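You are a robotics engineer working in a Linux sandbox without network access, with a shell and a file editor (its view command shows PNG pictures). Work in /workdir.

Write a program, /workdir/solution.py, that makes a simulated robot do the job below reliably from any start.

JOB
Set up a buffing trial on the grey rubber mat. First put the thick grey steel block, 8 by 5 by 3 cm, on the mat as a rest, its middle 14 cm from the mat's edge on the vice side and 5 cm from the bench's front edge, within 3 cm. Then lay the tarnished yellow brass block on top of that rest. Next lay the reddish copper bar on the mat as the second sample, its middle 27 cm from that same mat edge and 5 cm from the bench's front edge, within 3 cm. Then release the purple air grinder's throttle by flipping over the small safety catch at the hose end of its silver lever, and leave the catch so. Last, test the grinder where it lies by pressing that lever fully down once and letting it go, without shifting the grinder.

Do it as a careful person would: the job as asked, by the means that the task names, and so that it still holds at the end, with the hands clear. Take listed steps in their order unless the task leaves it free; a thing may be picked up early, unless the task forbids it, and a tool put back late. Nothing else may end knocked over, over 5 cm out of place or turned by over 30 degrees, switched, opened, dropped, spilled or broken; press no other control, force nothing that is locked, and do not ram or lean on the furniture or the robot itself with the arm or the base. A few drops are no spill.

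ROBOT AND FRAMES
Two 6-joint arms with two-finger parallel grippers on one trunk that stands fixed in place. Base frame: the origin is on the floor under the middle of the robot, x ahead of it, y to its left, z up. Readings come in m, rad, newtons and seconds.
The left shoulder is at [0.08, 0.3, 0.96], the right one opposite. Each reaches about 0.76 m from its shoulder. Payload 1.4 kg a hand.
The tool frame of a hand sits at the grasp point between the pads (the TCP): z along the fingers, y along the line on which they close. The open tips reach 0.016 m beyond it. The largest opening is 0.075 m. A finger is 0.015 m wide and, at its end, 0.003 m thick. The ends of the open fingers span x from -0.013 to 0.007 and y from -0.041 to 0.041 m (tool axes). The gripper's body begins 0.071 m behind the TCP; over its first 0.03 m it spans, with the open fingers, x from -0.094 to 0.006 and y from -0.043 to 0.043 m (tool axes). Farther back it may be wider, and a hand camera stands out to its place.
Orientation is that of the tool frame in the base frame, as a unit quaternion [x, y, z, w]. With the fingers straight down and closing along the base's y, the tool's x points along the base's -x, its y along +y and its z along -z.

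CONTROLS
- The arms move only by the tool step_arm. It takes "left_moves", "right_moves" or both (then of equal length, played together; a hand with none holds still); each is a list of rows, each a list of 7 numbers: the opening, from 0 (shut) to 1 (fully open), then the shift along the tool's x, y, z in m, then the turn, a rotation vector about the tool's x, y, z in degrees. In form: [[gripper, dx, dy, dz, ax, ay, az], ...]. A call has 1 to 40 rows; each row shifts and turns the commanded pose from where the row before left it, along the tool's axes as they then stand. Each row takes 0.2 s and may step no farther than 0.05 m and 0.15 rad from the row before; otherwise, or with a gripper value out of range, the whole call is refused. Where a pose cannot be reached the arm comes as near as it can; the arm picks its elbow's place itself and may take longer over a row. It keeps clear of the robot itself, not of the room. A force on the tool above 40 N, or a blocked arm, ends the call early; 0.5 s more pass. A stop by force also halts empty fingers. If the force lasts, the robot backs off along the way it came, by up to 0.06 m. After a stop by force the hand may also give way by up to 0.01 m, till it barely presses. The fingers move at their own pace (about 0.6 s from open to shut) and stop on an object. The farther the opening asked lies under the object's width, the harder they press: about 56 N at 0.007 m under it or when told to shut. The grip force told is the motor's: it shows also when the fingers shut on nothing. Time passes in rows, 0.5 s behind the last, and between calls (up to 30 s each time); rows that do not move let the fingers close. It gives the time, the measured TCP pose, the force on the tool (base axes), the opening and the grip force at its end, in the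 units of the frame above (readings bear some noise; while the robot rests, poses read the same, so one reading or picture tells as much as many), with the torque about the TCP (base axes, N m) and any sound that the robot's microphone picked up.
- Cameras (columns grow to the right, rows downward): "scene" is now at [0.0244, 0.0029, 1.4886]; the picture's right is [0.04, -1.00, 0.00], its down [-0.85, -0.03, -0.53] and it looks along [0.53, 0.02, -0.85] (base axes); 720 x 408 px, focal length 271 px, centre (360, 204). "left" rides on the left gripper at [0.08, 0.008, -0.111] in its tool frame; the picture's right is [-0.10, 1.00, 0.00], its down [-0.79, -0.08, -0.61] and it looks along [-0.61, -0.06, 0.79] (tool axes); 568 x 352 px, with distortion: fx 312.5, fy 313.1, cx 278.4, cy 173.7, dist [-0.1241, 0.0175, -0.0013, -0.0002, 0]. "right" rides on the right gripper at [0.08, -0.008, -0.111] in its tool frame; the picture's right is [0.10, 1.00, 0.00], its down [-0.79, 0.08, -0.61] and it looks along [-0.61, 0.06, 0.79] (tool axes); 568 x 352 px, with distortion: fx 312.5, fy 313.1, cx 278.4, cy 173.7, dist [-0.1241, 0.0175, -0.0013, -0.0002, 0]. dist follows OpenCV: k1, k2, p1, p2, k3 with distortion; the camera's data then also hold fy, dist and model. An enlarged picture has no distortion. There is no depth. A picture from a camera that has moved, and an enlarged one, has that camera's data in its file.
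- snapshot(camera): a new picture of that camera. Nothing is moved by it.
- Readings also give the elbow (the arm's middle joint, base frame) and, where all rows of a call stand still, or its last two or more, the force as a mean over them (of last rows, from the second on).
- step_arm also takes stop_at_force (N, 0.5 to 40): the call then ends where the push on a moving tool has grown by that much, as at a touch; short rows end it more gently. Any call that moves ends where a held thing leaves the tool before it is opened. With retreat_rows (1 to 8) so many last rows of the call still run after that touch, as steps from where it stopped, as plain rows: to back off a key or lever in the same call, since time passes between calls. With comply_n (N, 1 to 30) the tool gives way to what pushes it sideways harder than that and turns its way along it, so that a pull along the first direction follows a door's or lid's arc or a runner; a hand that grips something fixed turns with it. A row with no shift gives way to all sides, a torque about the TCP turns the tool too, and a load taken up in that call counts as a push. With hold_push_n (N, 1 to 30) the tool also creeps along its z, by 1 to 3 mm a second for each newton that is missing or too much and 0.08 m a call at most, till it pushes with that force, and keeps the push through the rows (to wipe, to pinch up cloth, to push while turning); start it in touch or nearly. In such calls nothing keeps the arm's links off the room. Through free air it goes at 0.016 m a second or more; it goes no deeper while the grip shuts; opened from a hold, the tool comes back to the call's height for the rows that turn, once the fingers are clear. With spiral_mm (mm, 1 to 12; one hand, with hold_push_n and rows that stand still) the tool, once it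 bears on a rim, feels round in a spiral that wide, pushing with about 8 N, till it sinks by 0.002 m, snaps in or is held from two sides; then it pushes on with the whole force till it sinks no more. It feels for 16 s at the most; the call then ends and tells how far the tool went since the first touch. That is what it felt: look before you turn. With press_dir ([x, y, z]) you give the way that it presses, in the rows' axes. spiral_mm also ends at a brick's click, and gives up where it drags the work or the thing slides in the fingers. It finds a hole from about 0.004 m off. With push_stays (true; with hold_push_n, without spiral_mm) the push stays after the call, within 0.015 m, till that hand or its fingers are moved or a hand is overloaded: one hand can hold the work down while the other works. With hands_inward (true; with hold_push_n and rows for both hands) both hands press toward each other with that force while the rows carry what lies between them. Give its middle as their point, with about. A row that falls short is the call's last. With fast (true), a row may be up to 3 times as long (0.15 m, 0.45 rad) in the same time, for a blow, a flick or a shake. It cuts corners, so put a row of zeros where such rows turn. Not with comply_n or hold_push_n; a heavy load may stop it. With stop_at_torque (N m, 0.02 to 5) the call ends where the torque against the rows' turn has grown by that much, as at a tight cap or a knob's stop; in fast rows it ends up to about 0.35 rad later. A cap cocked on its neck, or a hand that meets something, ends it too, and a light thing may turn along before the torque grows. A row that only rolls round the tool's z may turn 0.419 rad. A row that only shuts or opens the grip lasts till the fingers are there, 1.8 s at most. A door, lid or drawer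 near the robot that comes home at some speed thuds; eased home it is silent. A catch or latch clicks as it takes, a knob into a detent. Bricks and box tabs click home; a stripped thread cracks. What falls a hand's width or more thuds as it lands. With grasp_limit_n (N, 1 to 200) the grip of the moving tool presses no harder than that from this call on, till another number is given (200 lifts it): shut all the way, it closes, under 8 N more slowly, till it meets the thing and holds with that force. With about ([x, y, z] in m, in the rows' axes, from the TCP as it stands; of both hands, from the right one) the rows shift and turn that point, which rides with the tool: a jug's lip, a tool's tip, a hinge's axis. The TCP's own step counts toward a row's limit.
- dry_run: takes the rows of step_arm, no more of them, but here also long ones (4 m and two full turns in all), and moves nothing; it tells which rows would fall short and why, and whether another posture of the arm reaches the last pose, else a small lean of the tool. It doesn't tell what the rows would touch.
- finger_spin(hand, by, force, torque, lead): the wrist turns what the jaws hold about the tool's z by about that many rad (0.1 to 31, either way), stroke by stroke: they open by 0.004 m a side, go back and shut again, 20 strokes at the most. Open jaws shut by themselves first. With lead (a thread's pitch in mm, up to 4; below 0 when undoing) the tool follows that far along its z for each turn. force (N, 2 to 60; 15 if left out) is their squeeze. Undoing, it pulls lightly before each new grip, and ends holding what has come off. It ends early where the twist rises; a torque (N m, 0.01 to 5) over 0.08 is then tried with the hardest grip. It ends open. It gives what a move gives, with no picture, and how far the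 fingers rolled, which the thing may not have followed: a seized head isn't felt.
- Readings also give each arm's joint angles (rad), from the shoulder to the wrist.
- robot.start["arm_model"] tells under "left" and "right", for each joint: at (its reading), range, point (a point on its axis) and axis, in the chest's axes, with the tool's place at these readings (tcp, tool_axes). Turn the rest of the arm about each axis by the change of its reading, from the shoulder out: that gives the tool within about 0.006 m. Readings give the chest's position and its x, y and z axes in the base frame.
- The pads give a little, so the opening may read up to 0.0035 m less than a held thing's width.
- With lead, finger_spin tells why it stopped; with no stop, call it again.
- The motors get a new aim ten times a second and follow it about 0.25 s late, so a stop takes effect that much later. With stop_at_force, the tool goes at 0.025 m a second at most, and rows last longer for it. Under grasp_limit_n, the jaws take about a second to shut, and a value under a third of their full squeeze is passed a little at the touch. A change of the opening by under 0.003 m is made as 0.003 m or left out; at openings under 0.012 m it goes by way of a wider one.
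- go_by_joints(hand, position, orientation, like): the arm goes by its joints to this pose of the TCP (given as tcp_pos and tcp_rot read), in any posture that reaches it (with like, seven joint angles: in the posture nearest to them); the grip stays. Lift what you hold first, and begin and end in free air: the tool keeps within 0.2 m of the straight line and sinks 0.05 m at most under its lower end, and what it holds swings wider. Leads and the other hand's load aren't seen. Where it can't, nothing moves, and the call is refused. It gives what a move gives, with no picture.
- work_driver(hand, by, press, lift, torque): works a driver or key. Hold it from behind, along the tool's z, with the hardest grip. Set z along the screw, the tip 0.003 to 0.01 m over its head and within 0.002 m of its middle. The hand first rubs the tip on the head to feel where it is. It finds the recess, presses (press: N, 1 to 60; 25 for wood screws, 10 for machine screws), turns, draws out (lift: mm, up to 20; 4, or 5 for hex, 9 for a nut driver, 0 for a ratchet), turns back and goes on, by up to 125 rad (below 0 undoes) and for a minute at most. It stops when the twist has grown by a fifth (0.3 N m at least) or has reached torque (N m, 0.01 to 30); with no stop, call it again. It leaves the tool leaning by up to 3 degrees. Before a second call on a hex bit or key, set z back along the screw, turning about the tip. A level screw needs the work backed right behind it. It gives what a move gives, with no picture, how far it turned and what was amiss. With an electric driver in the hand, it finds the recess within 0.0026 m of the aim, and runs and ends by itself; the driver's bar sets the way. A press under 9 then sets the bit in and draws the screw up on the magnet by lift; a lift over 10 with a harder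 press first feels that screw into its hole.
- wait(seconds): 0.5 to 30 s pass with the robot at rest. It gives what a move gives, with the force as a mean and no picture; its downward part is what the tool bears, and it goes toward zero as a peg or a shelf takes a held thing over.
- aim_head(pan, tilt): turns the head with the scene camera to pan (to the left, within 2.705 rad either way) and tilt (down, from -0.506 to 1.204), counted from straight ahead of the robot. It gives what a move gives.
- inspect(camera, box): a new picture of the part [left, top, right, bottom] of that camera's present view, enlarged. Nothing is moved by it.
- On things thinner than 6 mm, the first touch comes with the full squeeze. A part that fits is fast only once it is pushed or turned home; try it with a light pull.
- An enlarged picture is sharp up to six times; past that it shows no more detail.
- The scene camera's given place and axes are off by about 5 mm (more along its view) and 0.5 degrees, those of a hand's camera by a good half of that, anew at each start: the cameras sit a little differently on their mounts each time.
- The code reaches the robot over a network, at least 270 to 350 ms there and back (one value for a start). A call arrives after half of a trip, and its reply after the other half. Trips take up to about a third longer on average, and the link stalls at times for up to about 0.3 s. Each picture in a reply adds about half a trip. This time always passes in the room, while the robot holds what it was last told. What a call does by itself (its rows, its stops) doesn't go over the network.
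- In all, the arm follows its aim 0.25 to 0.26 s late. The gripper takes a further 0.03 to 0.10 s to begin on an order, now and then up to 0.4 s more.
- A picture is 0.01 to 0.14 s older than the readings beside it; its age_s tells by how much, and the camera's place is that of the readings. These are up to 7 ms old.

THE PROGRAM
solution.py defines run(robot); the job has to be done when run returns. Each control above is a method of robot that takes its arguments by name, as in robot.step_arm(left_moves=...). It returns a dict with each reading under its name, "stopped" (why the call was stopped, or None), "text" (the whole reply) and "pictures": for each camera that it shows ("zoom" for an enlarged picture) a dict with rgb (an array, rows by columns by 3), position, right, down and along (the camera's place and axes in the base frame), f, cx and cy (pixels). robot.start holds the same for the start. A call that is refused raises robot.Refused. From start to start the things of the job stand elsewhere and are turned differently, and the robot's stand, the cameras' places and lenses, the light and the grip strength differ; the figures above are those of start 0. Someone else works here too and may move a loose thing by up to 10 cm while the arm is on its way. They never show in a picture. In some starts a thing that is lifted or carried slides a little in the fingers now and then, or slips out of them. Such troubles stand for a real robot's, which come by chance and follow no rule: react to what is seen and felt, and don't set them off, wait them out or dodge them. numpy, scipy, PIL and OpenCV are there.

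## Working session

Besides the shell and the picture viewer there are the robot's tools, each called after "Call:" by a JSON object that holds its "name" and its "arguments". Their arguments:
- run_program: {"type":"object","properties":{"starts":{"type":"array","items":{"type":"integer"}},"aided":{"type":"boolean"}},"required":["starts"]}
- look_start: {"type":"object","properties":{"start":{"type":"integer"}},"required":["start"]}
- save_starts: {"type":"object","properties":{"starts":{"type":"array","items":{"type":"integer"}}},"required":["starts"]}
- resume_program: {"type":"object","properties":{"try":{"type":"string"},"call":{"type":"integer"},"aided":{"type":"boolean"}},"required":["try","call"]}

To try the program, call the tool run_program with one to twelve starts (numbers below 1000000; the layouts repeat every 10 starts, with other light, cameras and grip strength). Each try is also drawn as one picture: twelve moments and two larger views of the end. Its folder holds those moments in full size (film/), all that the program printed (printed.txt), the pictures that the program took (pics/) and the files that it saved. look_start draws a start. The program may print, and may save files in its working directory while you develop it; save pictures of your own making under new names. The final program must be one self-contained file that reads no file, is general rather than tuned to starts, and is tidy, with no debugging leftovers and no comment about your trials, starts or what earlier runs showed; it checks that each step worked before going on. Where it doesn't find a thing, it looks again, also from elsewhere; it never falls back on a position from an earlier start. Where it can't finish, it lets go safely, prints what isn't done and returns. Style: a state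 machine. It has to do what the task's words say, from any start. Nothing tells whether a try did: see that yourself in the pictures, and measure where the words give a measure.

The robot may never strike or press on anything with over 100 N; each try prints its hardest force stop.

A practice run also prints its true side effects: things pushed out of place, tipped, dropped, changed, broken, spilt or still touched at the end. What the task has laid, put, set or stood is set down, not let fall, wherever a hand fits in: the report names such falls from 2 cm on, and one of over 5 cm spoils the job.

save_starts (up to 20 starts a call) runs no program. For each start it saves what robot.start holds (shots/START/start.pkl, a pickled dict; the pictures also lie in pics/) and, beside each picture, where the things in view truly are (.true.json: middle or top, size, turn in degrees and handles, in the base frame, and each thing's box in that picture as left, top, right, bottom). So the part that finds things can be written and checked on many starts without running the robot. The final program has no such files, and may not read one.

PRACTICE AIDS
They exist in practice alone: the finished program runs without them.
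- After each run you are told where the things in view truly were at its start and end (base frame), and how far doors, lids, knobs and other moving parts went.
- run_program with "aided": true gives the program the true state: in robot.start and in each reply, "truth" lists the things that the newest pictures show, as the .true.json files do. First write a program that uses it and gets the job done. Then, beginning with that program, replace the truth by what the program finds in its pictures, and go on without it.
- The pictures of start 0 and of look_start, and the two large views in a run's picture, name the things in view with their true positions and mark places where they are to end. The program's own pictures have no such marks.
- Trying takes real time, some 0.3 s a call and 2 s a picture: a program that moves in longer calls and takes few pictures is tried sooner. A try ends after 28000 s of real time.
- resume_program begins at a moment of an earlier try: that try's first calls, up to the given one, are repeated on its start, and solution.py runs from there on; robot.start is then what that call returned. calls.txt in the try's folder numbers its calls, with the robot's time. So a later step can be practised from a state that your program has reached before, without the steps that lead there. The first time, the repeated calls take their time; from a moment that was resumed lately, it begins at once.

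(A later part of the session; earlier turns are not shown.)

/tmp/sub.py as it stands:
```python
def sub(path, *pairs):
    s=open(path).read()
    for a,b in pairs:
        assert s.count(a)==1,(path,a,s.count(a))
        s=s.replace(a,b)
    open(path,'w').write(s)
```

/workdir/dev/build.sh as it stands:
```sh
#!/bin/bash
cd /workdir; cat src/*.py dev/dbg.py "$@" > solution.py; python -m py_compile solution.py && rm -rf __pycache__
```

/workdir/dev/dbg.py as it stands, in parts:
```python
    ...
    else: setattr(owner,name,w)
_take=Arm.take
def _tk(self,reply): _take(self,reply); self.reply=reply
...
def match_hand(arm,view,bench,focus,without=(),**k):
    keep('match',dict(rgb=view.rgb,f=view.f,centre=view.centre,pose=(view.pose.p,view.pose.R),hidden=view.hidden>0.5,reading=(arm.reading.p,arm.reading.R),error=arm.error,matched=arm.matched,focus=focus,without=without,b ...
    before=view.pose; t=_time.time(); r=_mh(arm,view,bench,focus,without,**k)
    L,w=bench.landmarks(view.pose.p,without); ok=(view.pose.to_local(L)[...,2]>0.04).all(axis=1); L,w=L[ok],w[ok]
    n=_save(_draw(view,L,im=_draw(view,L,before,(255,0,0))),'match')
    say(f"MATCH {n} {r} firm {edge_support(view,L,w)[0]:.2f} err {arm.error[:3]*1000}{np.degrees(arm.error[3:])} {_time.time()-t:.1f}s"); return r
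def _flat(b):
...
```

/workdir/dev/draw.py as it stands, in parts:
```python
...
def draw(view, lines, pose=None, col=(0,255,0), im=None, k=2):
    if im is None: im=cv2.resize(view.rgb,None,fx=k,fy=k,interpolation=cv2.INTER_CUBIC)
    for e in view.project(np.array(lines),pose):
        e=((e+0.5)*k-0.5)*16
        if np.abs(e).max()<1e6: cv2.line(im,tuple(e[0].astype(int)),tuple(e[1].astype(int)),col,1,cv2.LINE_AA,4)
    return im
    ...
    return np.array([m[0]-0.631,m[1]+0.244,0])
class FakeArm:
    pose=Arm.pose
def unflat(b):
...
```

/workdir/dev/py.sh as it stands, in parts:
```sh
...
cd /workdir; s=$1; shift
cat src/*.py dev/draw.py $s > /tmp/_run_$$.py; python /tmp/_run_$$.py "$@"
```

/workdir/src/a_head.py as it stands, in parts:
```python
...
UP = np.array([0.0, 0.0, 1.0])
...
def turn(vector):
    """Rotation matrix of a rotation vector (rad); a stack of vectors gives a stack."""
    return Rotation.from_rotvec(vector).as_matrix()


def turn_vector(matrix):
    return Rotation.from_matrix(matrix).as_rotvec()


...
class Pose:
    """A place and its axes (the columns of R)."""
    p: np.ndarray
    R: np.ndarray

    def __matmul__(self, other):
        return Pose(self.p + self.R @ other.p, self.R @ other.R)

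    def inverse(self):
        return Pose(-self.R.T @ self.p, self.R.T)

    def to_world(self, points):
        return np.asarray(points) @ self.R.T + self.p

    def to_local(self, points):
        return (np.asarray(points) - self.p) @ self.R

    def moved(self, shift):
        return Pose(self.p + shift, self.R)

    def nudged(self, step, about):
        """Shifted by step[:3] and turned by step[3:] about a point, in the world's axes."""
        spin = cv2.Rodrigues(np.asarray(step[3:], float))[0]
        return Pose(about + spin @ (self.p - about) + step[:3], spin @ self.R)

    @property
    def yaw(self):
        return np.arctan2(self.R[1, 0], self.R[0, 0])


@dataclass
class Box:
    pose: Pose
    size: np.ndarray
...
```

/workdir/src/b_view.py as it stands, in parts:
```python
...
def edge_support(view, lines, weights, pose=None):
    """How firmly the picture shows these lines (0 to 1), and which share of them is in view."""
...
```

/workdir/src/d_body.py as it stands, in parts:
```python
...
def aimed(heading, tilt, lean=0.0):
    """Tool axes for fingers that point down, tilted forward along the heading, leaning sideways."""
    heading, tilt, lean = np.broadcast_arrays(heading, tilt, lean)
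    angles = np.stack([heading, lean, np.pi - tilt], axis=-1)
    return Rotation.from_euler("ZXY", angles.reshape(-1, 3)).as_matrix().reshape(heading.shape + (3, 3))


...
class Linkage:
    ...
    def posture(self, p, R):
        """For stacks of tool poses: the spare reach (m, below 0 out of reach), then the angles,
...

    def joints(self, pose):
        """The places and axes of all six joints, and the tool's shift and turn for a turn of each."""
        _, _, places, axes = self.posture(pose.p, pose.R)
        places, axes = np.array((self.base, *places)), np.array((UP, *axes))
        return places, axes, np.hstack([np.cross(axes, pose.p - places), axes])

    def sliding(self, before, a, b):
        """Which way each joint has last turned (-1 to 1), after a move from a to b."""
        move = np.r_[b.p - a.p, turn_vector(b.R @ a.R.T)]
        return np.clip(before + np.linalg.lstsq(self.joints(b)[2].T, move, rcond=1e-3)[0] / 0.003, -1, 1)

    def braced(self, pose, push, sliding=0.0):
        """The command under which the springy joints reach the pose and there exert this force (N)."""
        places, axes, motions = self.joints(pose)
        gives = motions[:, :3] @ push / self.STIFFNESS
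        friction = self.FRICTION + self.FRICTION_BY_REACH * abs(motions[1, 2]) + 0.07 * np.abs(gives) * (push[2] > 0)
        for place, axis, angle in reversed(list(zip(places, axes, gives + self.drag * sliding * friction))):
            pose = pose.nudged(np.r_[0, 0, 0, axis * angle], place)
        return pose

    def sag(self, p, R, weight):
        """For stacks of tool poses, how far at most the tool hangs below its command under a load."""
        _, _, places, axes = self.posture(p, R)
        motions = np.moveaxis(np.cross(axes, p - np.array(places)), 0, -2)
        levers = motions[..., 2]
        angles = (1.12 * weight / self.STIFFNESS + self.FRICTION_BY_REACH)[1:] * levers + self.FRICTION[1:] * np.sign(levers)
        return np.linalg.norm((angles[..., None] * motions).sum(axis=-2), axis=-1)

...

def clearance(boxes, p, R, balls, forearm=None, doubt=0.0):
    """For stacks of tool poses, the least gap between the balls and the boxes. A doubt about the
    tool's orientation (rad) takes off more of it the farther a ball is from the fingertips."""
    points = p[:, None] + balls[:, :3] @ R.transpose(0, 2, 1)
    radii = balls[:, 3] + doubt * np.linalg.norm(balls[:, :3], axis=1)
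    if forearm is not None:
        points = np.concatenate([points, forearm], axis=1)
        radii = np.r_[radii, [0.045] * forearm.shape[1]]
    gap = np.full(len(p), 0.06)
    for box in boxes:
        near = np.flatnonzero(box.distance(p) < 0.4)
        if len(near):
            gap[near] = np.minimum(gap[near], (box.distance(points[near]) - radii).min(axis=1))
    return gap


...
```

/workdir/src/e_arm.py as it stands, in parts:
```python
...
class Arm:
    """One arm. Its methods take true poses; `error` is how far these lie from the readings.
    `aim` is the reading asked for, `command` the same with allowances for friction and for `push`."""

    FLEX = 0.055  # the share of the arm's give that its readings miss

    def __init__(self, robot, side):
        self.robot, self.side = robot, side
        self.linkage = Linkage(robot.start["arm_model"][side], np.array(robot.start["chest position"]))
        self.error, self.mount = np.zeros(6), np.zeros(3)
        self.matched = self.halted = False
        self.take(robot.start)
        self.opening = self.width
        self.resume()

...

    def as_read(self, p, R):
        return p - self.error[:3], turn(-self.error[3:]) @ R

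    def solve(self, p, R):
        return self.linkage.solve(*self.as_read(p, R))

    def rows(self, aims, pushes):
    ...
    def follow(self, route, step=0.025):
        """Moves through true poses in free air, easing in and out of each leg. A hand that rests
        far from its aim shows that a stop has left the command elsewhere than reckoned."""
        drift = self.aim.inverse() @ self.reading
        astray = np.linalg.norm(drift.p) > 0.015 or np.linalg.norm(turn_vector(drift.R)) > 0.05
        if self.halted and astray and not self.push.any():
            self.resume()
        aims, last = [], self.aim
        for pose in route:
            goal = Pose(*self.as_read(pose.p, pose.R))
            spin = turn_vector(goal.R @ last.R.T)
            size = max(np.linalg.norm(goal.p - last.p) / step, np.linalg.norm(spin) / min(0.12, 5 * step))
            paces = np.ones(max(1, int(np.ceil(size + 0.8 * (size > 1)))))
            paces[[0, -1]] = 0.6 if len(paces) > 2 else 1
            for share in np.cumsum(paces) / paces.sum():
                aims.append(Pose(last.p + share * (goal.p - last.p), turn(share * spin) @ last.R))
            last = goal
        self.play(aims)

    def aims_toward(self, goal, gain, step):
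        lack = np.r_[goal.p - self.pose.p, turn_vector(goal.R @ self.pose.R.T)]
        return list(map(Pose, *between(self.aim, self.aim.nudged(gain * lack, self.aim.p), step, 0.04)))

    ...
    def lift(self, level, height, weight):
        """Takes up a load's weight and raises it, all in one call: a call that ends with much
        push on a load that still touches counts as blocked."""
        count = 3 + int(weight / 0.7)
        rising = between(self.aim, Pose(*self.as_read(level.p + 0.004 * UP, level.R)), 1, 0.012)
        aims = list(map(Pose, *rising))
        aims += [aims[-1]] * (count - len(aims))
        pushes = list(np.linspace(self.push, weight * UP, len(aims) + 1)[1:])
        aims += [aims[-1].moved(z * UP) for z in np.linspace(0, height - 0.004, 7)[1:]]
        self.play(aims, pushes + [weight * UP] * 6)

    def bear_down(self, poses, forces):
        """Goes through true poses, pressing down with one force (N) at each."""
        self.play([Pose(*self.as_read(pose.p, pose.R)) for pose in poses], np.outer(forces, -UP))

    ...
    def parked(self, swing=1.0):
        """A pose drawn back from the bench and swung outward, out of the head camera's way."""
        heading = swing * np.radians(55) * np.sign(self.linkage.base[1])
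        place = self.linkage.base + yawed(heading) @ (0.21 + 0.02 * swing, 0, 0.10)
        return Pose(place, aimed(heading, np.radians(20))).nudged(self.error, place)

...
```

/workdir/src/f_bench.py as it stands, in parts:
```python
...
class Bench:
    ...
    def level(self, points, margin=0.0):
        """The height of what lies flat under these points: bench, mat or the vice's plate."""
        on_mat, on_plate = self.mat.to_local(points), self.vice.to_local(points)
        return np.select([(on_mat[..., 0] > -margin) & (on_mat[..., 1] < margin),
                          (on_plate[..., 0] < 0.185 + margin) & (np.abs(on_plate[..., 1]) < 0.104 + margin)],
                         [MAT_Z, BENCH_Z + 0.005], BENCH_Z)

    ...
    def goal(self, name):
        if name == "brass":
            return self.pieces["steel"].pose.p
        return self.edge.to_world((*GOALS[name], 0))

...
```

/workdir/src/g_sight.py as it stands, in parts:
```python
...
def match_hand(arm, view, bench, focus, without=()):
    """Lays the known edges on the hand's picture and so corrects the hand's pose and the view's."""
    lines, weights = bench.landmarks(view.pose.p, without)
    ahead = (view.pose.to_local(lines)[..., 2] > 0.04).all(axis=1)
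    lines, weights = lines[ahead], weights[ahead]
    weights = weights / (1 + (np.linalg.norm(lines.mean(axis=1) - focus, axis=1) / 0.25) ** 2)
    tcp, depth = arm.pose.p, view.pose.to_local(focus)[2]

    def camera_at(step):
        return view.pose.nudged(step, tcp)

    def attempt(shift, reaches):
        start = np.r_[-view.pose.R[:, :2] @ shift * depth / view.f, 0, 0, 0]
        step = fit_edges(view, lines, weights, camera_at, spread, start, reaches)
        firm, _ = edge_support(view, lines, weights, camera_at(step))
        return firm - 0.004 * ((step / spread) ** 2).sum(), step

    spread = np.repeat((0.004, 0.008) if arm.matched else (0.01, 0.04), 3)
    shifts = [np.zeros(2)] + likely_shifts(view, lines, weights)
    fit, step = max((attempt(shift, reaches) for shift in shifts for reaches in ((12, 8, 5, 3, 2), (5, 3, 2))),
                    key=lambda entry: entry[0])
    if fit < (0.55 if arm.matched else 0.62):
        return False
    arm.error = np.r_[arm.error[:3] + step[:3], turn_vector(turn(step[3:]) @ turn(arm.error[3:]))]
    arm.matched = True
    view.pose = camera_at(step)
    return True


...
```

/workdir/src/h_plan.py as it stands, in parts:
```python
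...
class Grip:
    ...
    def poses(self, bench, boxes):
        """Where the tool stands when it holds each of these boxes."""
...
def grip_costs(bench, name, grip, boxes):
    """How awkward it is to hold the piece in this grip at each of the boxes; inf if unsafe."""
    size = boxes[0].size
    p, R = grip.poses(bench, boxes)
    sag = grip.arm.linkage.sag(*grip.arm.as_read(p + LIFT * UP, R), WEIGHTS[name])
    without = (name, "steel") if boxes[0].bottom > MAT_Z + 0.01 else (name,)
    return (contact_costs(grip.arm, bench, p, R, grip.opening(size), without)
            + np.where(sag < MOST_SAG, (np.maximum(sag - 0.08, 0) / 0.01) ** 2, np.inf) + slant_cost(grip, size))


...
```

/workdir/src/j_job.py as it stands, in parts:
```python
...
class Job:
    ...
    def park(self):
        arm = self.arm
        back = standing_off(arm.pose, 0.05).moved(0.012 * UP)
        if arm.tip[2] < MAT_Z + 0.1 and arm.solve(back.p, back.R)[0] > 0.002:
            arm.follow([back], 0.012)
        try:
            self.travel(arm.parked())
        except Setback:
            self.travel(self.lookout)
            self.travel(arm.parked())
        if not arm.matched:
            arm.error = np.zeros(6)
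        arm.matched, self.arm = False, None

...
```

```bash
cd /workdir; cp -r src /tmp/src_bak4; PYTHONPATH=/tmp python - <<'E'
from sub import sub
sub('src/d_body.py',
('''    def joints(self, pose):
        """The places and axes of all six joints, and the tool's shift and turn for a turn of each."""
        _, _, places, axes = self.posture(pose.p, pose.R)
        places, axes = np.array((self.base, *places)), np.array((UP, *axes))
        return places, axes, np.hstack([np.cross(axes, pose.p - places), axes])
''','''    def joints(self, p, R):
        """The places and axes of all six joints, and the tool's shift and turn for a turn of each."""
        _, _, places, axes = self.posture(p, R)
        places, axes = (np.stack(np.broadcast_arrays(*stack), axis=-2) for stack in ((self.base, *places), (UP, *axes)))
        return places, axes, np.concatenate([np.cross(axes, p[..., None, :] - places), axes], axis=-1)
'''),
('self.joints(b)[2].T','self.joints(b.p, b.R)[2].T'),
('places, axes, motions = self.joints(pose)','places, axes, motions = self.joints(pose.p, pose.R)'),
('''        _, _, places, axes = self.posture(p, R)
        motions = np.moveaxis(np.cross(axes, p - np.array(places)), 0, -2)
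        levers = motions[..., 2]
        angles = (1.12 * weight / self.STIFFNESS + self.FRICTION_BY_REACH)[1:] * levers + self.FRICTION[1:] * np.sign(levers)
''','''        motions = self.joints(p, R)[2][..., :3]
        levers = motions[..., 2]
        angles = (1.12 * weight / self.STIFFNESS + self.FRICTION_BY_REACH) * levers + self.FRICTION * np.sign(levers)
'''),
('''def clearance(boxes,''','''class Calibration:
    """How far a hand truly is from its readings. Part of that comes from the joints' zeros and so
    changes with the posture; the rest is taken to stay as last seen."""

    PRIOR = np.r_[np.radians([1.2, 0.5, 0.5, 2.5, 1.5, 1.5]), np.repeat((0.006, 0.009), 3)]
    DRIFT = np.r_[np.zeros(6), np.repeat((0.0015, 0.005), 3)]

    def __init__(self, linkage):
        self.linkage = linkage
        self.flaws, self.doubt = np.zeros(12), np.diag(self.PRIOR ** 2)

    def error(self, p, R):
        return self.flaws[:6] @ self.linkage.joints(p, R)[2] + self.flaws[6:]

    def as_read(self, p, R):
        error = self.error(p, R)
        return p - error[..., :3], turn(-error[..., 3:]) @ R

    def as_true(self, reading):
        pose = reading
        for _ in range(3):
            pose = reading.nudged(self.error(pose.p, pose.R), reading.p)
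        return pose

    def correct(self, reading, pose):
        """Takes in that the hand, at this reading, was seen at this pose."""
        effects = np.vstack([self.linkage.joints(pose.p, pose.R)[2], np.eye(6)])
        self.doubt += np.diag(self.DRIFT ** 2)
        gain = self.doubt @ effects @ np.linalg.inv(effects.T @ self.doubt @ effects)
        self.flaws += gain @ (reading.step_to(pose) - self.flaws @ effects)
        self.doubt -= gain @ effects.T @ self.doubt


def clearance(boxes,'''),
('''        move = np.r_[b.p - a.p, turn_vector(b.R @ a.R.T)]
        return np.clip(before + np.linalg.lstsq(self.joints(b.p, b.R)[2].T, move, rcond=1e-3)[0] / 0.003, -1, 1)''',
'''        turns = np.linalg.lstsq(self.joints(b.p, b.R)[2].T, a.step_to(b), rcond=1e-3)[0]
        return np.clip(before + turns / 0.003, -1, 1)'''))
sub('src/a_head.py',
('''    @property
    def yaw(self):''','''    def step_to(self, other):
        """The nudge about its own place that makes this pose the other."""
        return np.r_[other.p - self.p, turn_vector(other.R @ self.R.T)]

    @property
    def yaw(self):'''))
sub('src/e_arm.py',
('''    """One arm. Its methods take true poses; `error` is how far these lie from the readings.
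    `aim` is the reading asked for, `command` the same with allowances for friction and for `push`."""''',
'''    """One arm. Its methods take true poses. `aim` is the reading asked for, `command` the same with
    allowances for friction and for `push`."""'''),
('''        self.error, self.mount = np.zeros(6), np.zeros(3)
''','''        self.calibration, self.mount = Calibration(self.linkage), np.zeros(3)
'''),
('''    @property
    def pose(self):
        pose = self.linkage.braced(self.reading, -self.FLEX * self.push)
        return pose.nudged(self.error, pose.p)
''','''    @property
    def flexed(self):
        return self.linkage.braced(self.reading, -self.FLEX * self.push)

    @property
    def pose(self):
        return self.calibration.as_true(self.flexed)
'''),
('''    def as_read(self, p, R):
        return p - self.error[:3], turn(-self.error[3:]) @ R

    def solve(self, p, R):
        return self.linkage.solve(*self.as_read(p, R))
''','''    def aim_for(self, pose):
        return Pose(*self.calibration.as_read(pose.p, pose.R))

    def solve(self, p, R):
        return self.linkage.solve(*self.calibration.as_read(p, R))
'''),
('''            goal = Pose(*self.as_read(pose.p, pose.R))
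''','''            goal = self.aim_for(pose)
'''),
('''        lack = np.r_[goal.p - self.pose.p, turn_vector(goal.R @ self.pose.R.T)]
''','''        lack = self.flexed.step_to(self.aim_for(goal))
'''),
('Pose(*self.as_read(level.p + 0.004 * UP, level.R))','self.aim_for(level.moved(0.004 * UP))'),
('[Pose(*self.as_read(pose.p, pose.R)) for pose in poses]','[self.aim_for(pose) for pose in poses]'),
('''        return Pose(place, aimed(heading, np.radians(20))).nudged(self.error, place)''','''        return self.calibration.as_true(Pose(place, aimed(heading, np.radians(20))))'''))
sub('src/g_sight.py',
('''    arm.error = np.r_[arm.error[:3] + step[:3], turn_vector(turn(step[3:]) @ turn(arm.error[3:]))]
''','''    arm.calibration.correct(arm.flexed, arm.pose.nudged(step, tcp))
'''),
('(0.004, 0.008) if arm.matched','(0.004, 0.01) if arm.matched'))
sub('src/h_plan.py',('grip.arm.as_read(','grip.arm.calibration.as_read('))
sub('src/j_job.py',('arm.error = np.zeros(6)','arm.calibration = Calibration(arm.linkage)'))
sub('dev/dbg.py',("_take=Arm.take","Arm.error=property(lambda s: s.flexed.step_to(s.pose))\n_take=Arm.take"),
("    before=view.pose; t=_time.time();","    e0=arm.error; before=view.pose; t=_time.time();"),
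("{np.degrees(arm.error[3:])} {_time.time()-t:.1f}s","{np.degrees(arm.error[3:])} step {np.linalg.norm((arm.error-e0)[:3])*1000:.1f} {np.degrees(np.linalg.norm((arm.error-e0)[3:])):.1f} seen {edge_support(view,L,w)[1]:.2f}"+" L"*0))
sub('dev/draw.py',("class FakeArm:\n    pose=Arm.pose","class FakeCal:\n    def correct(s,r,p): s.arm.error=r.step_to(p)\nclass FakeArm:\n    pose=property(lambda s:s.reading.nudged(s.error,s.reading.p)); flexed=property(lambda s:s.reading)\n    def __init__(s): s.calibration=FakeCal(); s.calibration.arm=s"))
E
grep -n "as_read" src/*.py | cut -c1-150; export OMP_NUM_THREADS=1 OPENBLAS_NUM_THREADS=1; dev/py.sh dev/t_plan.py | cut -c1-200; dev/build.sh dev/trace.py; cat dev/sum.sh
```

```text
src/d_body.py:138:    def as_read(self, p, R):
src/e_arm.py:48:        return Pose(*self.calibration.as_read(pose.p, pose.R))
src/e_arm.py:51:        return self.linkage.solve(*self.calibration.as_read(p, R))
src/h_plan.py:117:    sag = grip.arm.linkage.sag(*grip.arm.calibration.as_read(p + LIFT * UP, R), WEIGHTS[name])
0 | s:lq0 t22 s10 l0 c1+2 2s | b:lq2 t40 s12 l7 c6+0 2s | c:lq0 t45 s0 l0 c3+1 1s
1 | s:lq0 t45 s0 l0 c0+2 1s | b:lq0 t53 s-22 l-11 c12+1 7s | c:lq0 t29 s0 l0 c3+0 R 3s | c:rq0 t49 s0 l0 c0+0 1s
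2 | s:lq2 t40 s0 l0 c0+0 1s | b:lq2 t45 s0 l-6 c5+0 2s | c:lq0 t49 s0 l0 c0+1 0s
3 | s:lq0 t45 s0 l0 c0+2 1s | b:lq0 t53 s-12 l-7N c14+1 7s | c:lq0 t35 s0 l0N c7+0 R 3s | c:rq0 t49 s0 l0 c0+0 1s
4 | s:lq0 t22 s-10 l0 c4+2 2s | b:lq0 t35 s0 l0 c0+0 1s | c:lq0 t45 s0 l6 c6+1 1s
5 | s:lq2 t45 s0 l0 c0+2 R 2s | s:rq2 t40 s0 l0 c1+0 1s | b:lq0 t45 s0 l0 c0+0 R 4s | b:rq0 t40 s0 l0 c0+0 1s | c:lq0 t45 s0 l6N c9+0 R 3s | c:rq0 t53 s0 l0 c1+1 1s
6 | s:lq0 t22 s10 l0 c5+3 R 3s | s:rq0 t40 s0 l0 c0+0 1s | b:lq0 t49 s0 l0 c0+0 1s | c:lq0 t35 s0 l0 c4+0 R 3s | c:rq0 t49 s0 l0 c0+0 1s
7 | s:lq0 t35 s0 l0 c0+0 1s | b:lq2 t29 s10 l0 c5+0 3s | c:lq0 t45 s0 l0N c7+0 2s
8 | s:lq2 t40 s-10 l0 c4+0 1s | b:lq1 t40 s0 l6 c3+1 2s | c:lq0 t49 s0 l0 c1+1 1s
9 | s:lq0 t45 s-12 l-7 c4+2 2s | b:lq0 t45 s0 l-6 c3+0 2s | c:lq0 t29 s0 l0 c5+0 R 3s | c:rq0 t49 s0 l0 c0+0 1s
#!/bin/bash
# usage: sum.sh RUN_PREFIX  -> compact log
for d in /workdir/runs/$1*; do echo "== $(basename $d)"; grep -v "^ t\|^MOUNT\|^   \|^MATCH.*True firm 0.[89]\|^REFIND.*float\|^SURVEY" $d/log.txt | sed 's/np.float64//; s/array//; s/  */ /g; s/\[ /[/g' | cut -c1-${2:-150} | uniq; grep "^SURVEY" $d/log.txt | tail -1 | sed 's/ edge.*grinder/ g/; s/array//; s/  */ /g; s/\[ /[/g'; grep "^ t" $d/log.txt | tail -1 | cut -c1-7; done
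```

Call:
{"name": "run_program", "arguments": {"starts": [61,62,63,64,65,66], "aided": true}}

```text
start 61: the program ran to its end; ended at 431 s after 210 calls; force stops 0; side effects: none; picture: runs/042_start61/film.png
truly, at the start (base frame, m): rough steel block middle [0.488, 0.159, 0.895], turned -40.0 degrees; rubber bench mat top [0.525, -0.21, 0.888], turned -90.0 degrees; tarnished brass block middle [0.622, 0.182, 0.89], turned 45.0 degrees; tarnished copper bar middle [0.588, 0.26, 0.888], turned 0.0 degrees; throttle lever middle [0.601, -0.049, 0.942], turned to -0.0 degrees (shut 0.0, open 10.0); vice jaw middle [0.418, 0.388, 0.955], slid to -0.0004 (shut -0.036, open 0.07); vice handle middle [0.324, 0.388, 0.933], turned to -39.4 degrees (shut 0.0, open 360.0); air hose coupler middle [0.58, -0.147, 0.908], turned -12.0 degrees; coupler locking sleeve middle [0.584, -0.126, 0.908], slid to -0.0 (shut 0.0, open 0.005); fine buffing disc middle [0.635, 0.107, 0.909], turned -12.0 degrees; lamp power switch middle [0.429, -0.05, 0.767], turned to 14.0 degrees (shut -14.0, open 14.0); grinder spindle middle [0.631, 0.086, 0.909], turned to 0.0 degrees (shut 0.0, open 360.0); rubber bench mat middle [0.681, -0.294, 0.884], turned -91.0 degrees; air die grinder middle [0.602, -0.043, 0.912], turned -12.0 degrees; steel bushing middle [0.725, 0.088, 0.888], turned -90.0 degrees; stainless rag can middle [0.75, 0.29, 0.971], turned -90.0 degrees
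truly, at the end (base frame, m): rough steel block middle [0.497, -0.075, 0.903], turned -75.0 degrees; rubber bench mat top [0.525, -0.21, 0.888], turned -90.0 degrees; tarnished brass block middle [0.495, -0.077, 0.928], turned -75.0 degrees; tarnished copper bar middle [0.498, -0.206, 0.896], turned 59.0 degrees; throttle lever middle [0.606, -0.05, 0.942], turned to -0.0 degrees (shut 0.0, open 10.0); vice handle middle [0.324, 0.388, 0.933], turned to -39.4 degrees (shut 0.0, open 360.0); vice tommy bar middle [0.321, 0.43, 0.882], slid to -0.0 (shut 0.0, open 0.132); aluminium workpiece middle [0.43, 0.385, 1.023], turned -90.0 degrees; vice jaw middle [0.418, 0.388, 0.955], slid to -0.0004 (shut -0.036, open 0.07)
truly, parts that move: throttle lever turns from 0 (shut) to 10 (open) degrees: -0 at the start, -0 to -0 on the way, -0 at the end; vice jaw slides from -36 (shut) to 70 (open) mm: -0.4 at the start, -0.4 to -0.4 on the way, -0.4 at the end; vice handle turns from 0 (shut) to 360 (open) degrees: -39.4 at the start, -39.4 to -39.4 on the way, -39.4 at the end; coupler locking sleeve slides from 0 (shut) to 5 (open) mm: -0 at the start, -0 to -0 on the way, -0 at the end; lamp power switch turns from -14 (shut) to 14 (open) degrees: 14 at the start, 14 to 14 on the way, 14 at the end; grinder spindle turns from 0 (shut) to 360 (open) degrees: 0 at the start, 0 to 15969.7 on the way, 15969.7 at the end; vice tommy bar slides from 0 (shut) to 132 (open) mm: -0 at the start, -0 to -0 on the way, -0 at the end; throttle safety catch turns from 0 (shut) to 65 (open) degrees: -0 at the start, -0 to 64.8 on the way, 64.8 at the end
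All done.

start 62: the program ran to its end; ended at 410 s after 194 calls; force stops 0; side effects: none; picture: runs/042_start62/film.png
truly, at the start (base frame, m): rough steel block middle [0.511, 0.207, 0.895], turned -173.0 degrees; rubber bench mat top [0.525, -0.16, 0.888], turned -90.0 degrees; tarnished brass block middle [0.606, 0.208, 0.89], turned -180.0 degrees; tarnished copper bar middle [0.568, 0.281, 0.888], turned 0.0 degrees; throttle lever middle [0.601, 0.001, 0.942], turned to -0.0 degrees (shut 0.0, open 10.0); vice jaw middle [0.418, 0.438, 0.955], slid to -0.0004 (shut -0.036, open 0.07); vice handle middle [0.324, 0.438, 0.933], turned to -39.4 degrees (shut 0.0, open 360.0); vice tommy bar middle [0.321, 0.48, 0.882], slid to -0.0 (shut 0.0, open 0.132); aluminium workpiece middle [0.43, 0.435, 1.023], turned -90.0 degrees; air hose coupler middle [0.58, -0.097, 0.908], turned -12.0 degrees; fine buffing disc middle [0.635, 0.157, 0.909], turned -12.0 degrees; grinder spindle middle [0.631, 0.136, 0.909], turned to 0.0 degrees (shut 0.0, open 360.0); rubber bench mat middle [0.681, -0.244, 0.884], turned -91.0 degrees; coupler locking sleeve middle [0.584, -0.076, 0.908], slid to -0.0 (shut 0.0, open 0.005); lamp power switch middle [0.429, 0.0, 0.767], turned to 14.0 degrees (shut -14.0, open 14.0); air die grinder middle [0.602, 0.007, 0.912], turned -12.0 degrees
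truly, at the end (base frame, m): rough steel block middle [0.499, -0.028, 0.903], turned 104.0 degrees; rubber bench mat top [0.525, -0.16, 0.888], turned -90.0 degrees; tarnished brass block middle [0.502, -0.028, 0.928], turned 105.0 degrees; tarnished copper bar middle [0.498, -0.155, 0.896], turned -66.0 degrees; throttle safety catch middle [0.594, -0.024, 0.944], turned to 64.6 degrees (shut 0.0, open 65.0); throttle lever middle [0.6, 0.001, 0.943], turned to -0.0 degrees (shut 0.0, open 10.0); vice handle middle [0.324, 0.438, 0.933], turned to -39.4 degrees (shut 0.0, open 360.0); vice tommy bar middle [0.321, 0.48, 0.882], slid to -0.0 (shut 0.0, open 0.132); aluminium workpiece middle [0.43, 0.435, 1.023], turned -90.0 degrees; vice jaw middle [0.418, 0.438, 0.955], slid to -0.0004 (shut -0.036, open 0.07)
truly, parts that move: throttle lever turns from 0 (shut) to 10 (open) degrees: -0 at the start, -0 to -0 on the way, -0 at the end; vice jaw slides from -36 (shut) to 70 (open) mm: -0.4 at the start, -0.4 to -0.4 on the way, -0.4 at the end; vice handle turns from 0 (shut) to 360 (open) degrees: -39.4 at the start, -39.4 to -39.4 on the way, -39.4 at the end; vice tommy bar slides from 0 (shut) to 132 (open) mm: -0 at the start, -0 to -0 on the way, -0 at the end; grinder spindle turns from 0 (shut) to 360 (open) degrees: 0 at the start, 0 to 16108.5 on the way, 16108.5 at the end; coupler locking sleeve slides from 0 (shut) to 5 (open) mm: -0 at the start, -0 to -0 on the way, -0 at the end; lamp power switch turns from -14 (shut) to 14 (open) degrees: 14 at the start, 14 to 14 on the way, 14 at the end; throttle safety catch turns from 0 (shut) to 65 (open) degrees: -0 at the start, -0 to 64.6 on the way, 64.6 at the end
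reach: the brass is no longer where it was
All done.

start 63: the program ran to its end; ended at 434 s after 193 calls; force stops 0; side effects: none; picture: runs/042_start63/film.png
truly, at the start (base frame, m): rough steel block middle [0.491, 0.155, 0.895], turned 34.0 degrees; rubber bench mat top [0.525, -0.21, 0.888], turned -90.0 degrees; tarnished brass block middle [0.618, 0.163, 0.89], turned 36.0 degrees; tarnished copper bar middle [0.529, 0.266, 0.888], turned 0.0 degrees; throttle lever middle [0.601, -0.049, 0.942], turned to -0.0 degrees (shut 0.0, open 10.0); vice jaw middle [0.418, 0.388, 0.955], slid to -0.0004 (shut -0.036, open 0.07); vice handle middle [0.324, 0.388, 0.933], turned to -39.4 degrees (shut 0.0, open 360.0); vice tommy bar middle [0.321, 0.43, 0.882], slid to -0.0 (shut 0.0, open 0.132); air hose coupler middle [0.58, -0.147, 0.908], turned -12.0 degrees; coupler locking sleeve middle [0.584, -0.126, 0.908], slid to -0.0 (shut 0.0, open 0.005); fine buffing disc middle [0.635, 0.107, 0.909], turned -12.0 degrees; lamp power switch middle [0.429, -0.05, 0.767], turned to 14.0 degrees (shut -14.0, open 14.0); grinder spindle middle [0.631, 0.086, 0.909], turned to 0.0 degrees (shut 0.0, open 360.0); rubber bench mat middle [0.681, -0.294, 0.884], turned -91.0 degrees; air die grinder middle [0.602, -0.043, 0.912], turned -12.0 degrees; steel bushing middle [0.725, 0.088, 0.888], turned -90.0 degrees
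truly, at the end (base frame, m): rough steel block middle [0.499, -0.076, 0.903], turned -84.0 degrees; rubber bench mat top [0.525, -0.21, 0.888], turned -90.0 degrees; tarnished brass block middle [0.5, -0.08, 0.928], turned -75.0 degrees; tarnished copper bar middle [0.498, -0.203, 0.896], turned 67.0 degrees; throttle safety catch middle [0.594, -0.074, 0.944], turned to 64.7 degrees (shut 0.0, open 65.0); throttle lever middle [0.6, -0.049, 0.943], turned to -0.0 degrees (shut 0.0, open 10.0); vice handle middle [0.324, 0.388, 0.933], turned to -39.4 degrees (shut 0.0, open 360.0); vice tommy bar middle [0.321, 0.43, 0.882], slid to -0.0 (shut 0.0, open 0.132); aluminium workpiece middle [0.43, 0.385, 1.023], turned -90.0 degrees; vice jaw middle [0.418, 0.388, 0.955], slid to -0.0004 (shut -0.036, open 0.07)
truly, parts that move: throttle lever turns from 0 (shut) to 10 (open) degrees: -0 at the start, -0 to -0 on the way, -0 at the end; vice jaw slides from -36 (shut) to 70 (open) mm: -0.4 at the start, -0.4 to -0.4 on the way, -0.4 at the end; vice handle turns from 0 (shut) to 360 (open) degrees: -39.4 at the start, -39.4 to -39.4 on the way, -39.4 at the end; vice tommy bar slides from 0 (shut) to 132 (open) mm: -0 at the start, -0 to -0 on the way, -0 at the end; coupler locking sleeve slides from 0 (shut) to 5 (open) mm: -0 at the start, -0 to -0 on the way, -0 at the end; lamp power switch turns from -14 (shut) to 14 (open) degrees: 14 at the start, 14 to 14 on the way, 14 at the end; grinder spindle turns from 0 (shut) to 360 (open) degrees: 0 at the start, 0 to 14357.4 on the way, 14357.4 at the end; throttle safety catch turns from 0 (shut) to 65 (open) degrees: -0 at the start, -0 to 64.7 on the way, 64.7 at the end
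All done.

start 64: the program ran to its end; ended at 347 s after 175 calls; force stops 0; side effects: none; picture: runs/042_start64/film.png
truly, at the start (base frame, m): rough steel block middle [0.424, 0.205, 0.895], turned 96.0 degrees; rubber bench mat top [0.475, -0.16, 0.888], turned -90.0 degrees; tarnished brass block middle [0.519, 0.216, 0.89], turned -33.0 degrees; tarnished copper bar middle [0.544, 0.318, 0.888], turned 0.0 degrees; throttle lever middle [0.551, 0.001, 0.942], turned to -0.0 degrees (shut 0.0, open 10.0); vice handle middle [0.274, 0.438, 0.933], turned to -39.4 degrees (shut 0.0, open 360.0); vice jaw middle [0.368, 0.438, 0.955], slid to -0.0004 (shut -0.036, open 0.07); vice tommy bar middle [0.271, 0.48, 0.882], slid to -0.0 (shut 0.0, open 0.132); air hose coupler middle [0.53, -0.097, 0.908], turned -12.0 degrees; fine buffing disc middle [0.585, 0.157, 0.909], turned -12.0 degrees; grinder spindle middle [0.581, 0.136, 0.909], turned to 0.0 degrees (shut 0.0, open 360.0); coupler locking sleeve middle [0.534, -0.076, 0.908], slid to -0.0 (shut 0.0, open 0.005); lamp power switch middle [0.379, 0.0, 0.767], turned to 14.0 degrees (shut -14.0, open 14.0); rubber bench mat middle [0.631, -0.244, 0.884], turned -91.0 degrees; air die grinder middle [0.552, 0.007, 0.912], turned -12.0 degrees; stainless rag can middle [0.7, 0.34, 0.971], turned -90.0 degrees
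truly, at the end (base frame, m): rough steel block middle [0.449, -0.026, 0.903], turned 103.0 degrees; rubber bench mat top [0.475, -0.16, 0.888], turned -90.0 degrees; tarnished brass block middle [0.454, -0.033, 0.928], turned -77.0 degrees; tarnished copper bar middle [0.451, -0.155, 0.896], turned -68.0 degrees; throttle lever middle [0.553, 0.001, 0.943], turned to -0.0 degrees (shut 0.0, open 10.0); vice handle middle [0.274, 0.438, 0.933], turned to -39.4 degrees (shut 0.0, open 360.0); vice tommy bar middle [0.271, 0.48, 0.882], slid to -0.0 (shut 0.0, open 0.132); aluminium workpiece middle [0.38, 0.435, 1.023], turned -90.0 degrees; vice jaw middle [0.368, 0.438, 0.955], slid to -0.0004 (shut -0.036, open 0.07)
truly, parts that move: throttle lever turns from 0 (shut) to 10 (open) degrees: -0 at the start, -0 to -0 on the way, -0 at the end; vice handle turns from 0 (shut) to 360 (open) degrees: -39.4 at the start, -39.4 to -39.4 on the way, -39.4 at the end; vice jaw slides from -36 (shut) to 70 (open) mm: -0.4 at the start, -0.4 to -0.4 on the way, -0.4 at the end; vice tommy bar slides from 0 (shut) to 132 (open) mm: -0 at the start, -0 to -0 on the way, -0 at the end; grinder spindle turns from 0 (shut) to 360 (open) degrees: 0 at the start, 0 to 13695.7 on the way, 13695.7 at the end; coupler locking sleeve slides from 0 (shut) to 5 (open) mm: -0 at the start, -0 to -0 on the way, -0 at the end; lamp power switch turns from -14 (shut) to 14 (open) degrees: 14 at the start, 14 to 14 on the way, 14 at the end; throttle safety catch turns from 0 (shut) to 65 (open) degrees: -0 at the start, -0 to 64.4 on the way, 64.4 at the end
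All done.

start 65: the program ran to its end; ended at 553 s after 253 calls; force stops 0; side effects: none; picture: runs/042_start65/film.png
truly, at the start (base frame, m): rough steel block middle [0.54, 0.121, 0.895], turned -142.0 degrees; rubber bench mat top [0.575, -0.26, 0.888], turned -90.0 degrees; tarnished brass block middle [0.645, 0.107, 0.89], turned -25.0 degrees; tarnished copper bar middle [0.578, 0.218, 0.888], turned 0.0 degrees; throttle safety catch middle [0.643, -0.137, 0.948], turned to -0.0 degrees (shut 0.0, open 65.0); throttle lever middle [0.651, -0.099, 0.942], turned to -0.0 degrees (shut 0.0, open 10.0); vice handle middle [0.374, 0.338, 0.933], turned to -39.4 degrees (shut 0.0, open 360.0); vice tommy bar middle [0.371, 0.38, 0.882], slid to -0.0 (shut 0.0, open 0.132); lamp power switch middle [0.479, -0.1, 0.767], turned to 14.0 degrees (shut -14.0, open 14.0); air hose coupler middle [0.63, -0.197, 0.908], turned -12.0 degrees; coupler locking sleeve middle [0.634, -0.176, 0.908], slid to -0.0 (shut 0.0, open 0.005); vice jaw middle [0.468, 0.338, 0.955], slid to -0.0004 (shut -0.036, open 0.07); aluminium workpiece middle [0.48, 0.335, 1.023], turned -90.0 degrees; rubber bench mat middle [0.731, -0.344, 0.884], turned -91.0 degrees; air die grinder middle [0.652, -0.093, 0.912], turned -12.0 degrees; grinder spindle middle [0.681, 0.036, 0.909], turned to 0.0 degrees (shut 0.0, open 360.0)
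truly, at the end (base frame, m): rough steel block middle [0.55, -0.122, 0.903], turned -106.0 degrees; rubber bench mat top [0.575, -0.26, 0.888], turned -90.0 degrees; tarnished brass block middle [0.552, -0.126, 0.928], turned 67.0 degrees; tarnished copper bar middle [0.547, -0.261, 0.896], turned 61.0 degrees; throttle safety catch middle [0.646, -0.125, 0.944], turned to 64.3 degrees (shut 0.0, open 65.0); throttle lever middle [0.651, -0.099, 0.943], turned to -0.0 degrees (shut 0.0, open 10.0); vice handle middle [0.374, 0.338, 0.933], turned to -39.4 degrees (shut 0.0, open 360.0); vice tommy bar middle [0.371, 0.38, 0.882], slid to -0.0 (shut 0.0, open 0.132); aluminium workpiece middle [0.48, 0.335, 1.023], turned -90.0 degrees; vice jaw middle [0.468, 0.338, 0.955], slid to -0.0004 (shut -0.036, open 0.07)
truly, parts that move: throttle safety catch turns from 0 (shut) to 65 (open) degrees: -0 at the start, -0 to 64.3 on the way, 64.3 at the end; throttle lever turns from 0 (shut) to 10 (open) degrees: -0 at the start, -0 to -0 on the way, -0 at the end; vice handle turns from 0 (shut) to 360 (open) degrees: -39.4 at the start, -39.4 to -39.4 on the way, -39.4 at the end; vice tommy bar slides from 0 (shut) to 132 (open) mm: -0 at the start, -0 to -0 on the way, -0 at the end; lamp power switch turns from -14 (shut) to 14 (open) degrees: 14 at the start, 14 to 14 on the way, 14 at the end; coupler locking sleeve slides from 0 (shut) to 5 (open) mm: -0 at the start, -0 to -0 on the way, -0 at the end; vice jaw slides from -36 (shut) to 70 (open) mm: -0.4 at the start, -0.4 to -0.4 on the way, -0.4 at the end; grinder spindle turns from 0 (shut) to 360 (open) degrees: 0 at the start, 0 to 11192.5 on the way, 11192.5 at the end
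All done.

start 66: the program ran to its end; ended at 493 s after 232 calls; force stops 0; side effects: none; picture: runs/042_start66/film.png
truly, at the start (base frame, m): rough steel block middle [0.498, 0.153, 0.895], turned -85.0 degrees; rubber bench mat top [0.525, -0.21, 0.888], turned -90.0 degrees; tarnished brass block middle [0.582, 0.153, 0.89], turned -8.0 degrees; tarnished copper bar middle [0.564, 0.261, 0.888], turned 0.0 degrees; throttle lever middle [0.601, -0.049, 0.942], turned to -0.0 degrees (shut 0.0, open 10.0); vice jaw middle [0.418, 0.388, 0.955], slid to -0.0004 (shut -0.036, open 0.07); vice handle middle [0.324, 0.388, 0.933], turned to -39.4 degrees (shut 0.0, open 360.0); air hose coupler middle [0.58, -0.147, 0.908], turned -12.0 degrees; coupler locking sleeve middle [0.584, -0.126, 0.908], slid to -0.0 (shut 0.0, open 0.005); fine buffing disc middle [0.635, 0.107, 0.909], turned -12.0 degrees; lamp power switch middle [0.429, -0.05, 0.767], turned to 14.0 degrees (shut -14.0, open 14.0); grinder spindle middle [0.631, 0.086, 0.909], turned to 0.0 degrees (shut 0.0, open 360.0); rubber bench mat middle [0.681, -0.294, 0.884], turned -91.0 degrees; air die grinder middle [0.602, -0.043, 0.912], turned -12.0 degrees; steel bushing middle [0.725, 0.088, 0.888], turned -90.0 degrees; stainless rag can middle [0.75, 0.29, 0.971], turned -90.0 degrees
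truly, at the end (base frame, m): rough steel block middle [0.5, -0.071, 0.903], turned 81.0 degrees; rubber bench mat top [0.525, -0.21, 0.888], turned -90.0 degrees; tarnished brass block middle [0.502, -0.076, 0.928], turned -85.0 degrees; tarnished copper bar middle [0.5, -0.201, 0.896], turned 67.0 degrees; throttle safety catch middle [0.6, -0.075, 0.944], turned to 64.4 degrees (shut 0.0, open 65.0); throttle lever middle [0.606, -0.05, 0.943], turned to -0.0 degrees (shut 0.0, open 10.0); vice handle middle [0.324, 0.388, 0.933], turned to -39.4 degrees (shut 0.0, open 360.0); vice tommy bar middle [0.321, 0.43, 0.882], slid to -0.0 (shut 0.0, open 0.132); aluminium workpiece middle [0.43, 0.385, 1.023], turned -90.0 degrees; vice jaw middle [0.418, 0.388, 0.955], slid to -0.0004 (shut -0.036, open 0.07)
truly, parts that move: throttle lever turns from 0 (shut) to 10 (open) degrees: -0 at the start, -0 to -0 on the way, -0 at the end; vice jaw slides from -36 (shut) to 70 (open) mm: -0.4 at the start, -0.4 to -0.4 on the way, -0.4 at the end; vice handle turns from 0 (shut) to 360 (open) degrees: -39.4 at the start, -39.4 to -39.4 on the way, -39.4 at the end; coupler locking sleeve slides from 0 (shut) to 5 (open) mm: -0 at the start, -0 to -0 on the way, -0 at the end; lamp power switch turns from -14 (shut) to 14 (open) degrees: 14 at the start, 14 to 14 on the way, 14 at the end; grinder spindle turns from 0 (shut) to 360 (open) degrees: 0 at the start, -0.1 to 12146.2 on the way, 12146.2 at the end; vice tommy bar slides from 0 (shut) to 132 (open) mm: -0 at the start, -0 to -0 on the way, -0 at the end; throttle safety catch turns from 0 (shut) to 65 (open) degrees: -0 at the start, -0 to 64.4 on the way, 64.4 at the end
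All done.
```

```bash
cd /workdir; dev/sum.sh 042 | grep -v "^PLAN\|^LOAD\|^TOUCH" | cut -c1-170; for d in runs/042*; do echo $d; grep ^MATCH $d/log.txt | awk '{printf "%s/%s/%s/%s ",$5,$(NF-3),$(NF-2),$NF}'; echo; done
```

```text
== 042_start61
PRINT All done.
SURVEY d32 13s g (([160.7, -89.7, 29. ]), '79 roll 3 lean 49') steel[50. -139.5 23. ]-75 brass[46.9 -141. 48. ]-75 copper[51.6 -270.4 16. ]59
 t424.2
== 042_start62
PRINT reach: the brass is no longer where it was
PRINT All done.
SURVEY d32 8s g (([157.2, -89.1, 29. ]), '77 roll 0 lean 48') steel[51.3 -142.6 23. ]-75 brass[54.6 -141.9 48. ]-75 copper[51.4 -269.6 16. ]-66
 t405.6
== 042_start63
PRINT All done.
SURVEY d31 9s g (([158.1, -89.6, 29. ]), '76 roll -1 lean 48') steel[50.9 -141.7 23. ]-85 brass[51.8 -145.2 48. ]-75 copper[51. -267.1 16. ]68
 t428.3
== 042_start64
PRINT All done.
SURVEY d26 8s g (([159.8, -91.4, 29. ]), '77 roll 2 lean 47') steel[50.7 -143. 23. ]-78 brass[55.4 -149.6 48. ]-77 copper[53. -272.1 16. ]-69
 t342.1
== 042_start65
PRINT All done.
SURVEY d39 8s g (([158.7, -91.4, 29. ]), '78 roll -1 lean 48') steel[51.5 -138.2 23. ]74 brass[53.9 -141.9 48. ]68 copper[49.5 -277. 16. ]61
 t547.9
== 042_start66
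PRINT All done.
SURVEY d37 8s g (([164.4, -91.8, 29. ]), '75 roll 2 lean 50') steel[52.2 -136.6 23. ]81 brass[54.9 -142.1 48. ]-85 copper[53.3 -268. 16. ]67
 t488.7
runs/042_start61
0.91/13.8/3.8/0.87 0.93/2.2/0.6/0.84 0.91/5.6/0.2/0.30 0.97/2.8/0.5/0.17 0.97/1.1/0.3/0.22 0.88/2.1/0.9/0.33 0.96/6.9/1.1/0.13 0.94/2.0/0.5/0.12 0.96/6.4/0.8/0.16 0.96/18.1/4.5/0.28 0.97/1.3/0.9/0.39 0.94/6.4/0.7/0.58 0.94/1.8/0.7/0.47 0.98/3.3/0.3/0.24 0.94/1.7/0.3/0.29 0.97/0.2/0.2/0.24 0.98/0.6/0.3/0.25 0.96/3.1/0.4/0.46 0.90/4.1/0.5/0.26 
runs/042_start62
0.92/7.7/2.4/0.70 0.96/1.4/0.4/0.56 0.88/3.7/0.4/0.31 0.93/2.7/0.6/0.37 0.89/2.7/0.5/0.28 0.93/3.5/0.7/0.25 0.95/4.0/0.5/0.36 0.82/3.0/0.8/0.35 0.92/4.4/1.4/0.41 0.96/4.5/0.5/0.27 0.97/4.9/0.5/0.27 0.94/2.1/1.3/0.42 0.97/2.9/0.6/0.26 0.96/1.4/0.6/0.32 0.97/2.0/0.6/0.34 0.97/1.2/0.4/0.31 0.96/0.8/0.2/0.29 0.96/1.1/0.1/0.32 0.93/2.1/0.4/0.46 0.89/5.4/0.5/0.19 
runs/042_start63
0.95/7.4/2.5/0.40 0.97/0.7/0.2/0.27 0.97/1.3/0.4/0.31 0.94/1.1/0.2/0.15 0.97/0.9/0.4/0.28 0.88/2.1/0.7/0.35 0.98/2.9/1.2/0.12 0.95/3.9/0.5/0.29 0.97/4.0/0.5/0.17 0.95/3.5/1.1/0.30 0.97/1.0/0.8/0.25 0.95/6.8/0.5/0.54 0.96/1.3/0.2/0.44 0.98/2.2/0.5/0.30 0.98/0.6/0.6/0.24 0.99/0.5/0.2/0.24 0.92/4.4/1.0/0.48 0.89/3.3/0.6/0.21 
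runs/042_start64
0.95/4.6/1.6/0.19 0.94/1.1/0.8/0.43 0.92/4.0/0.2/0.27 0.94/3.9/1.6/0.72 0.92/1.5/0.3/0.75 0.82/3.1/0.7/0.35 0.98/4.0/1.3/0.07 0.98/4.1/0.2/0.08 0.95/5.7/1.2/0.16 0.94/2.9/0.8/0.45 0.97/1.6/0.5/0.25 0.95/1.0/0.4/0.37 0.96/1.2/0.0/0.37 0.94/3.2/0.7/0.35 0.88/2.3/0.7/0.25 
runs/042_start65
0.94/5.6/1.7/0.33 0.95/2.4/0.3/0.26 0.98/2.7/0.4/0.44 0.94/7.9/2.4/0.81 0.94/3.3/0.8/0.59 0.93/4.9/0.4/0.27 0.93/4.5/0.3/0.52 0.97/2.0/0.2/0.57 0.91/2.6/0.5/0.54 0.94/3.3/0.3/0.78 0.94/1.1/0.5/0.62 0.94/4.6/1.1/0.46 0.98/1.9/0.8/0.11 0.98/0.5/0.4/0.27 0.95/1.7/0.1/0.37 0.93/5.3/0.9/0.32 0.96/2.9/0.5/0.35 0.96/1.7/0.7/0.43 0.96/2.4/0.3/0.40 0.97/2.5/0.2/0.22 0.93/0.9/0.7/0.51 0.87/3.2/0.7/0.24 
runs/042_start66
0.96/10.6/4.2/0.52 0.94/4.1/0.6/0.38 0.98/4.3/0.9/0.49 0.94/22.4/5.2/0.80 0.94/2.9/0.4/0.66 0.92/6.7/0.3/0.24 0.95/1.6/0.7/0.52 0.97/1.9/0.1/0.48 0.82/3.4/0.9/0.21 0.98/5.1/1.5/0.09 0.97/3.5/0.7/0.18 0.96/5.2/0.4/0.17 0.96/3.4/0.4/0.28 0.97/3.4/0.6/0.28 0.97/4.5/0.3/0.51 0.94/3.0/0.9/0.47 0.97/4.3/0.5/0.36 0.99/1.2/0.4/0.37 0.98/0.2/0.2/0.43 0.98/0.6/0.1/0.49 0.95/3.2/0.8/0.46 0.93/6.3/0.7/0.22 
```

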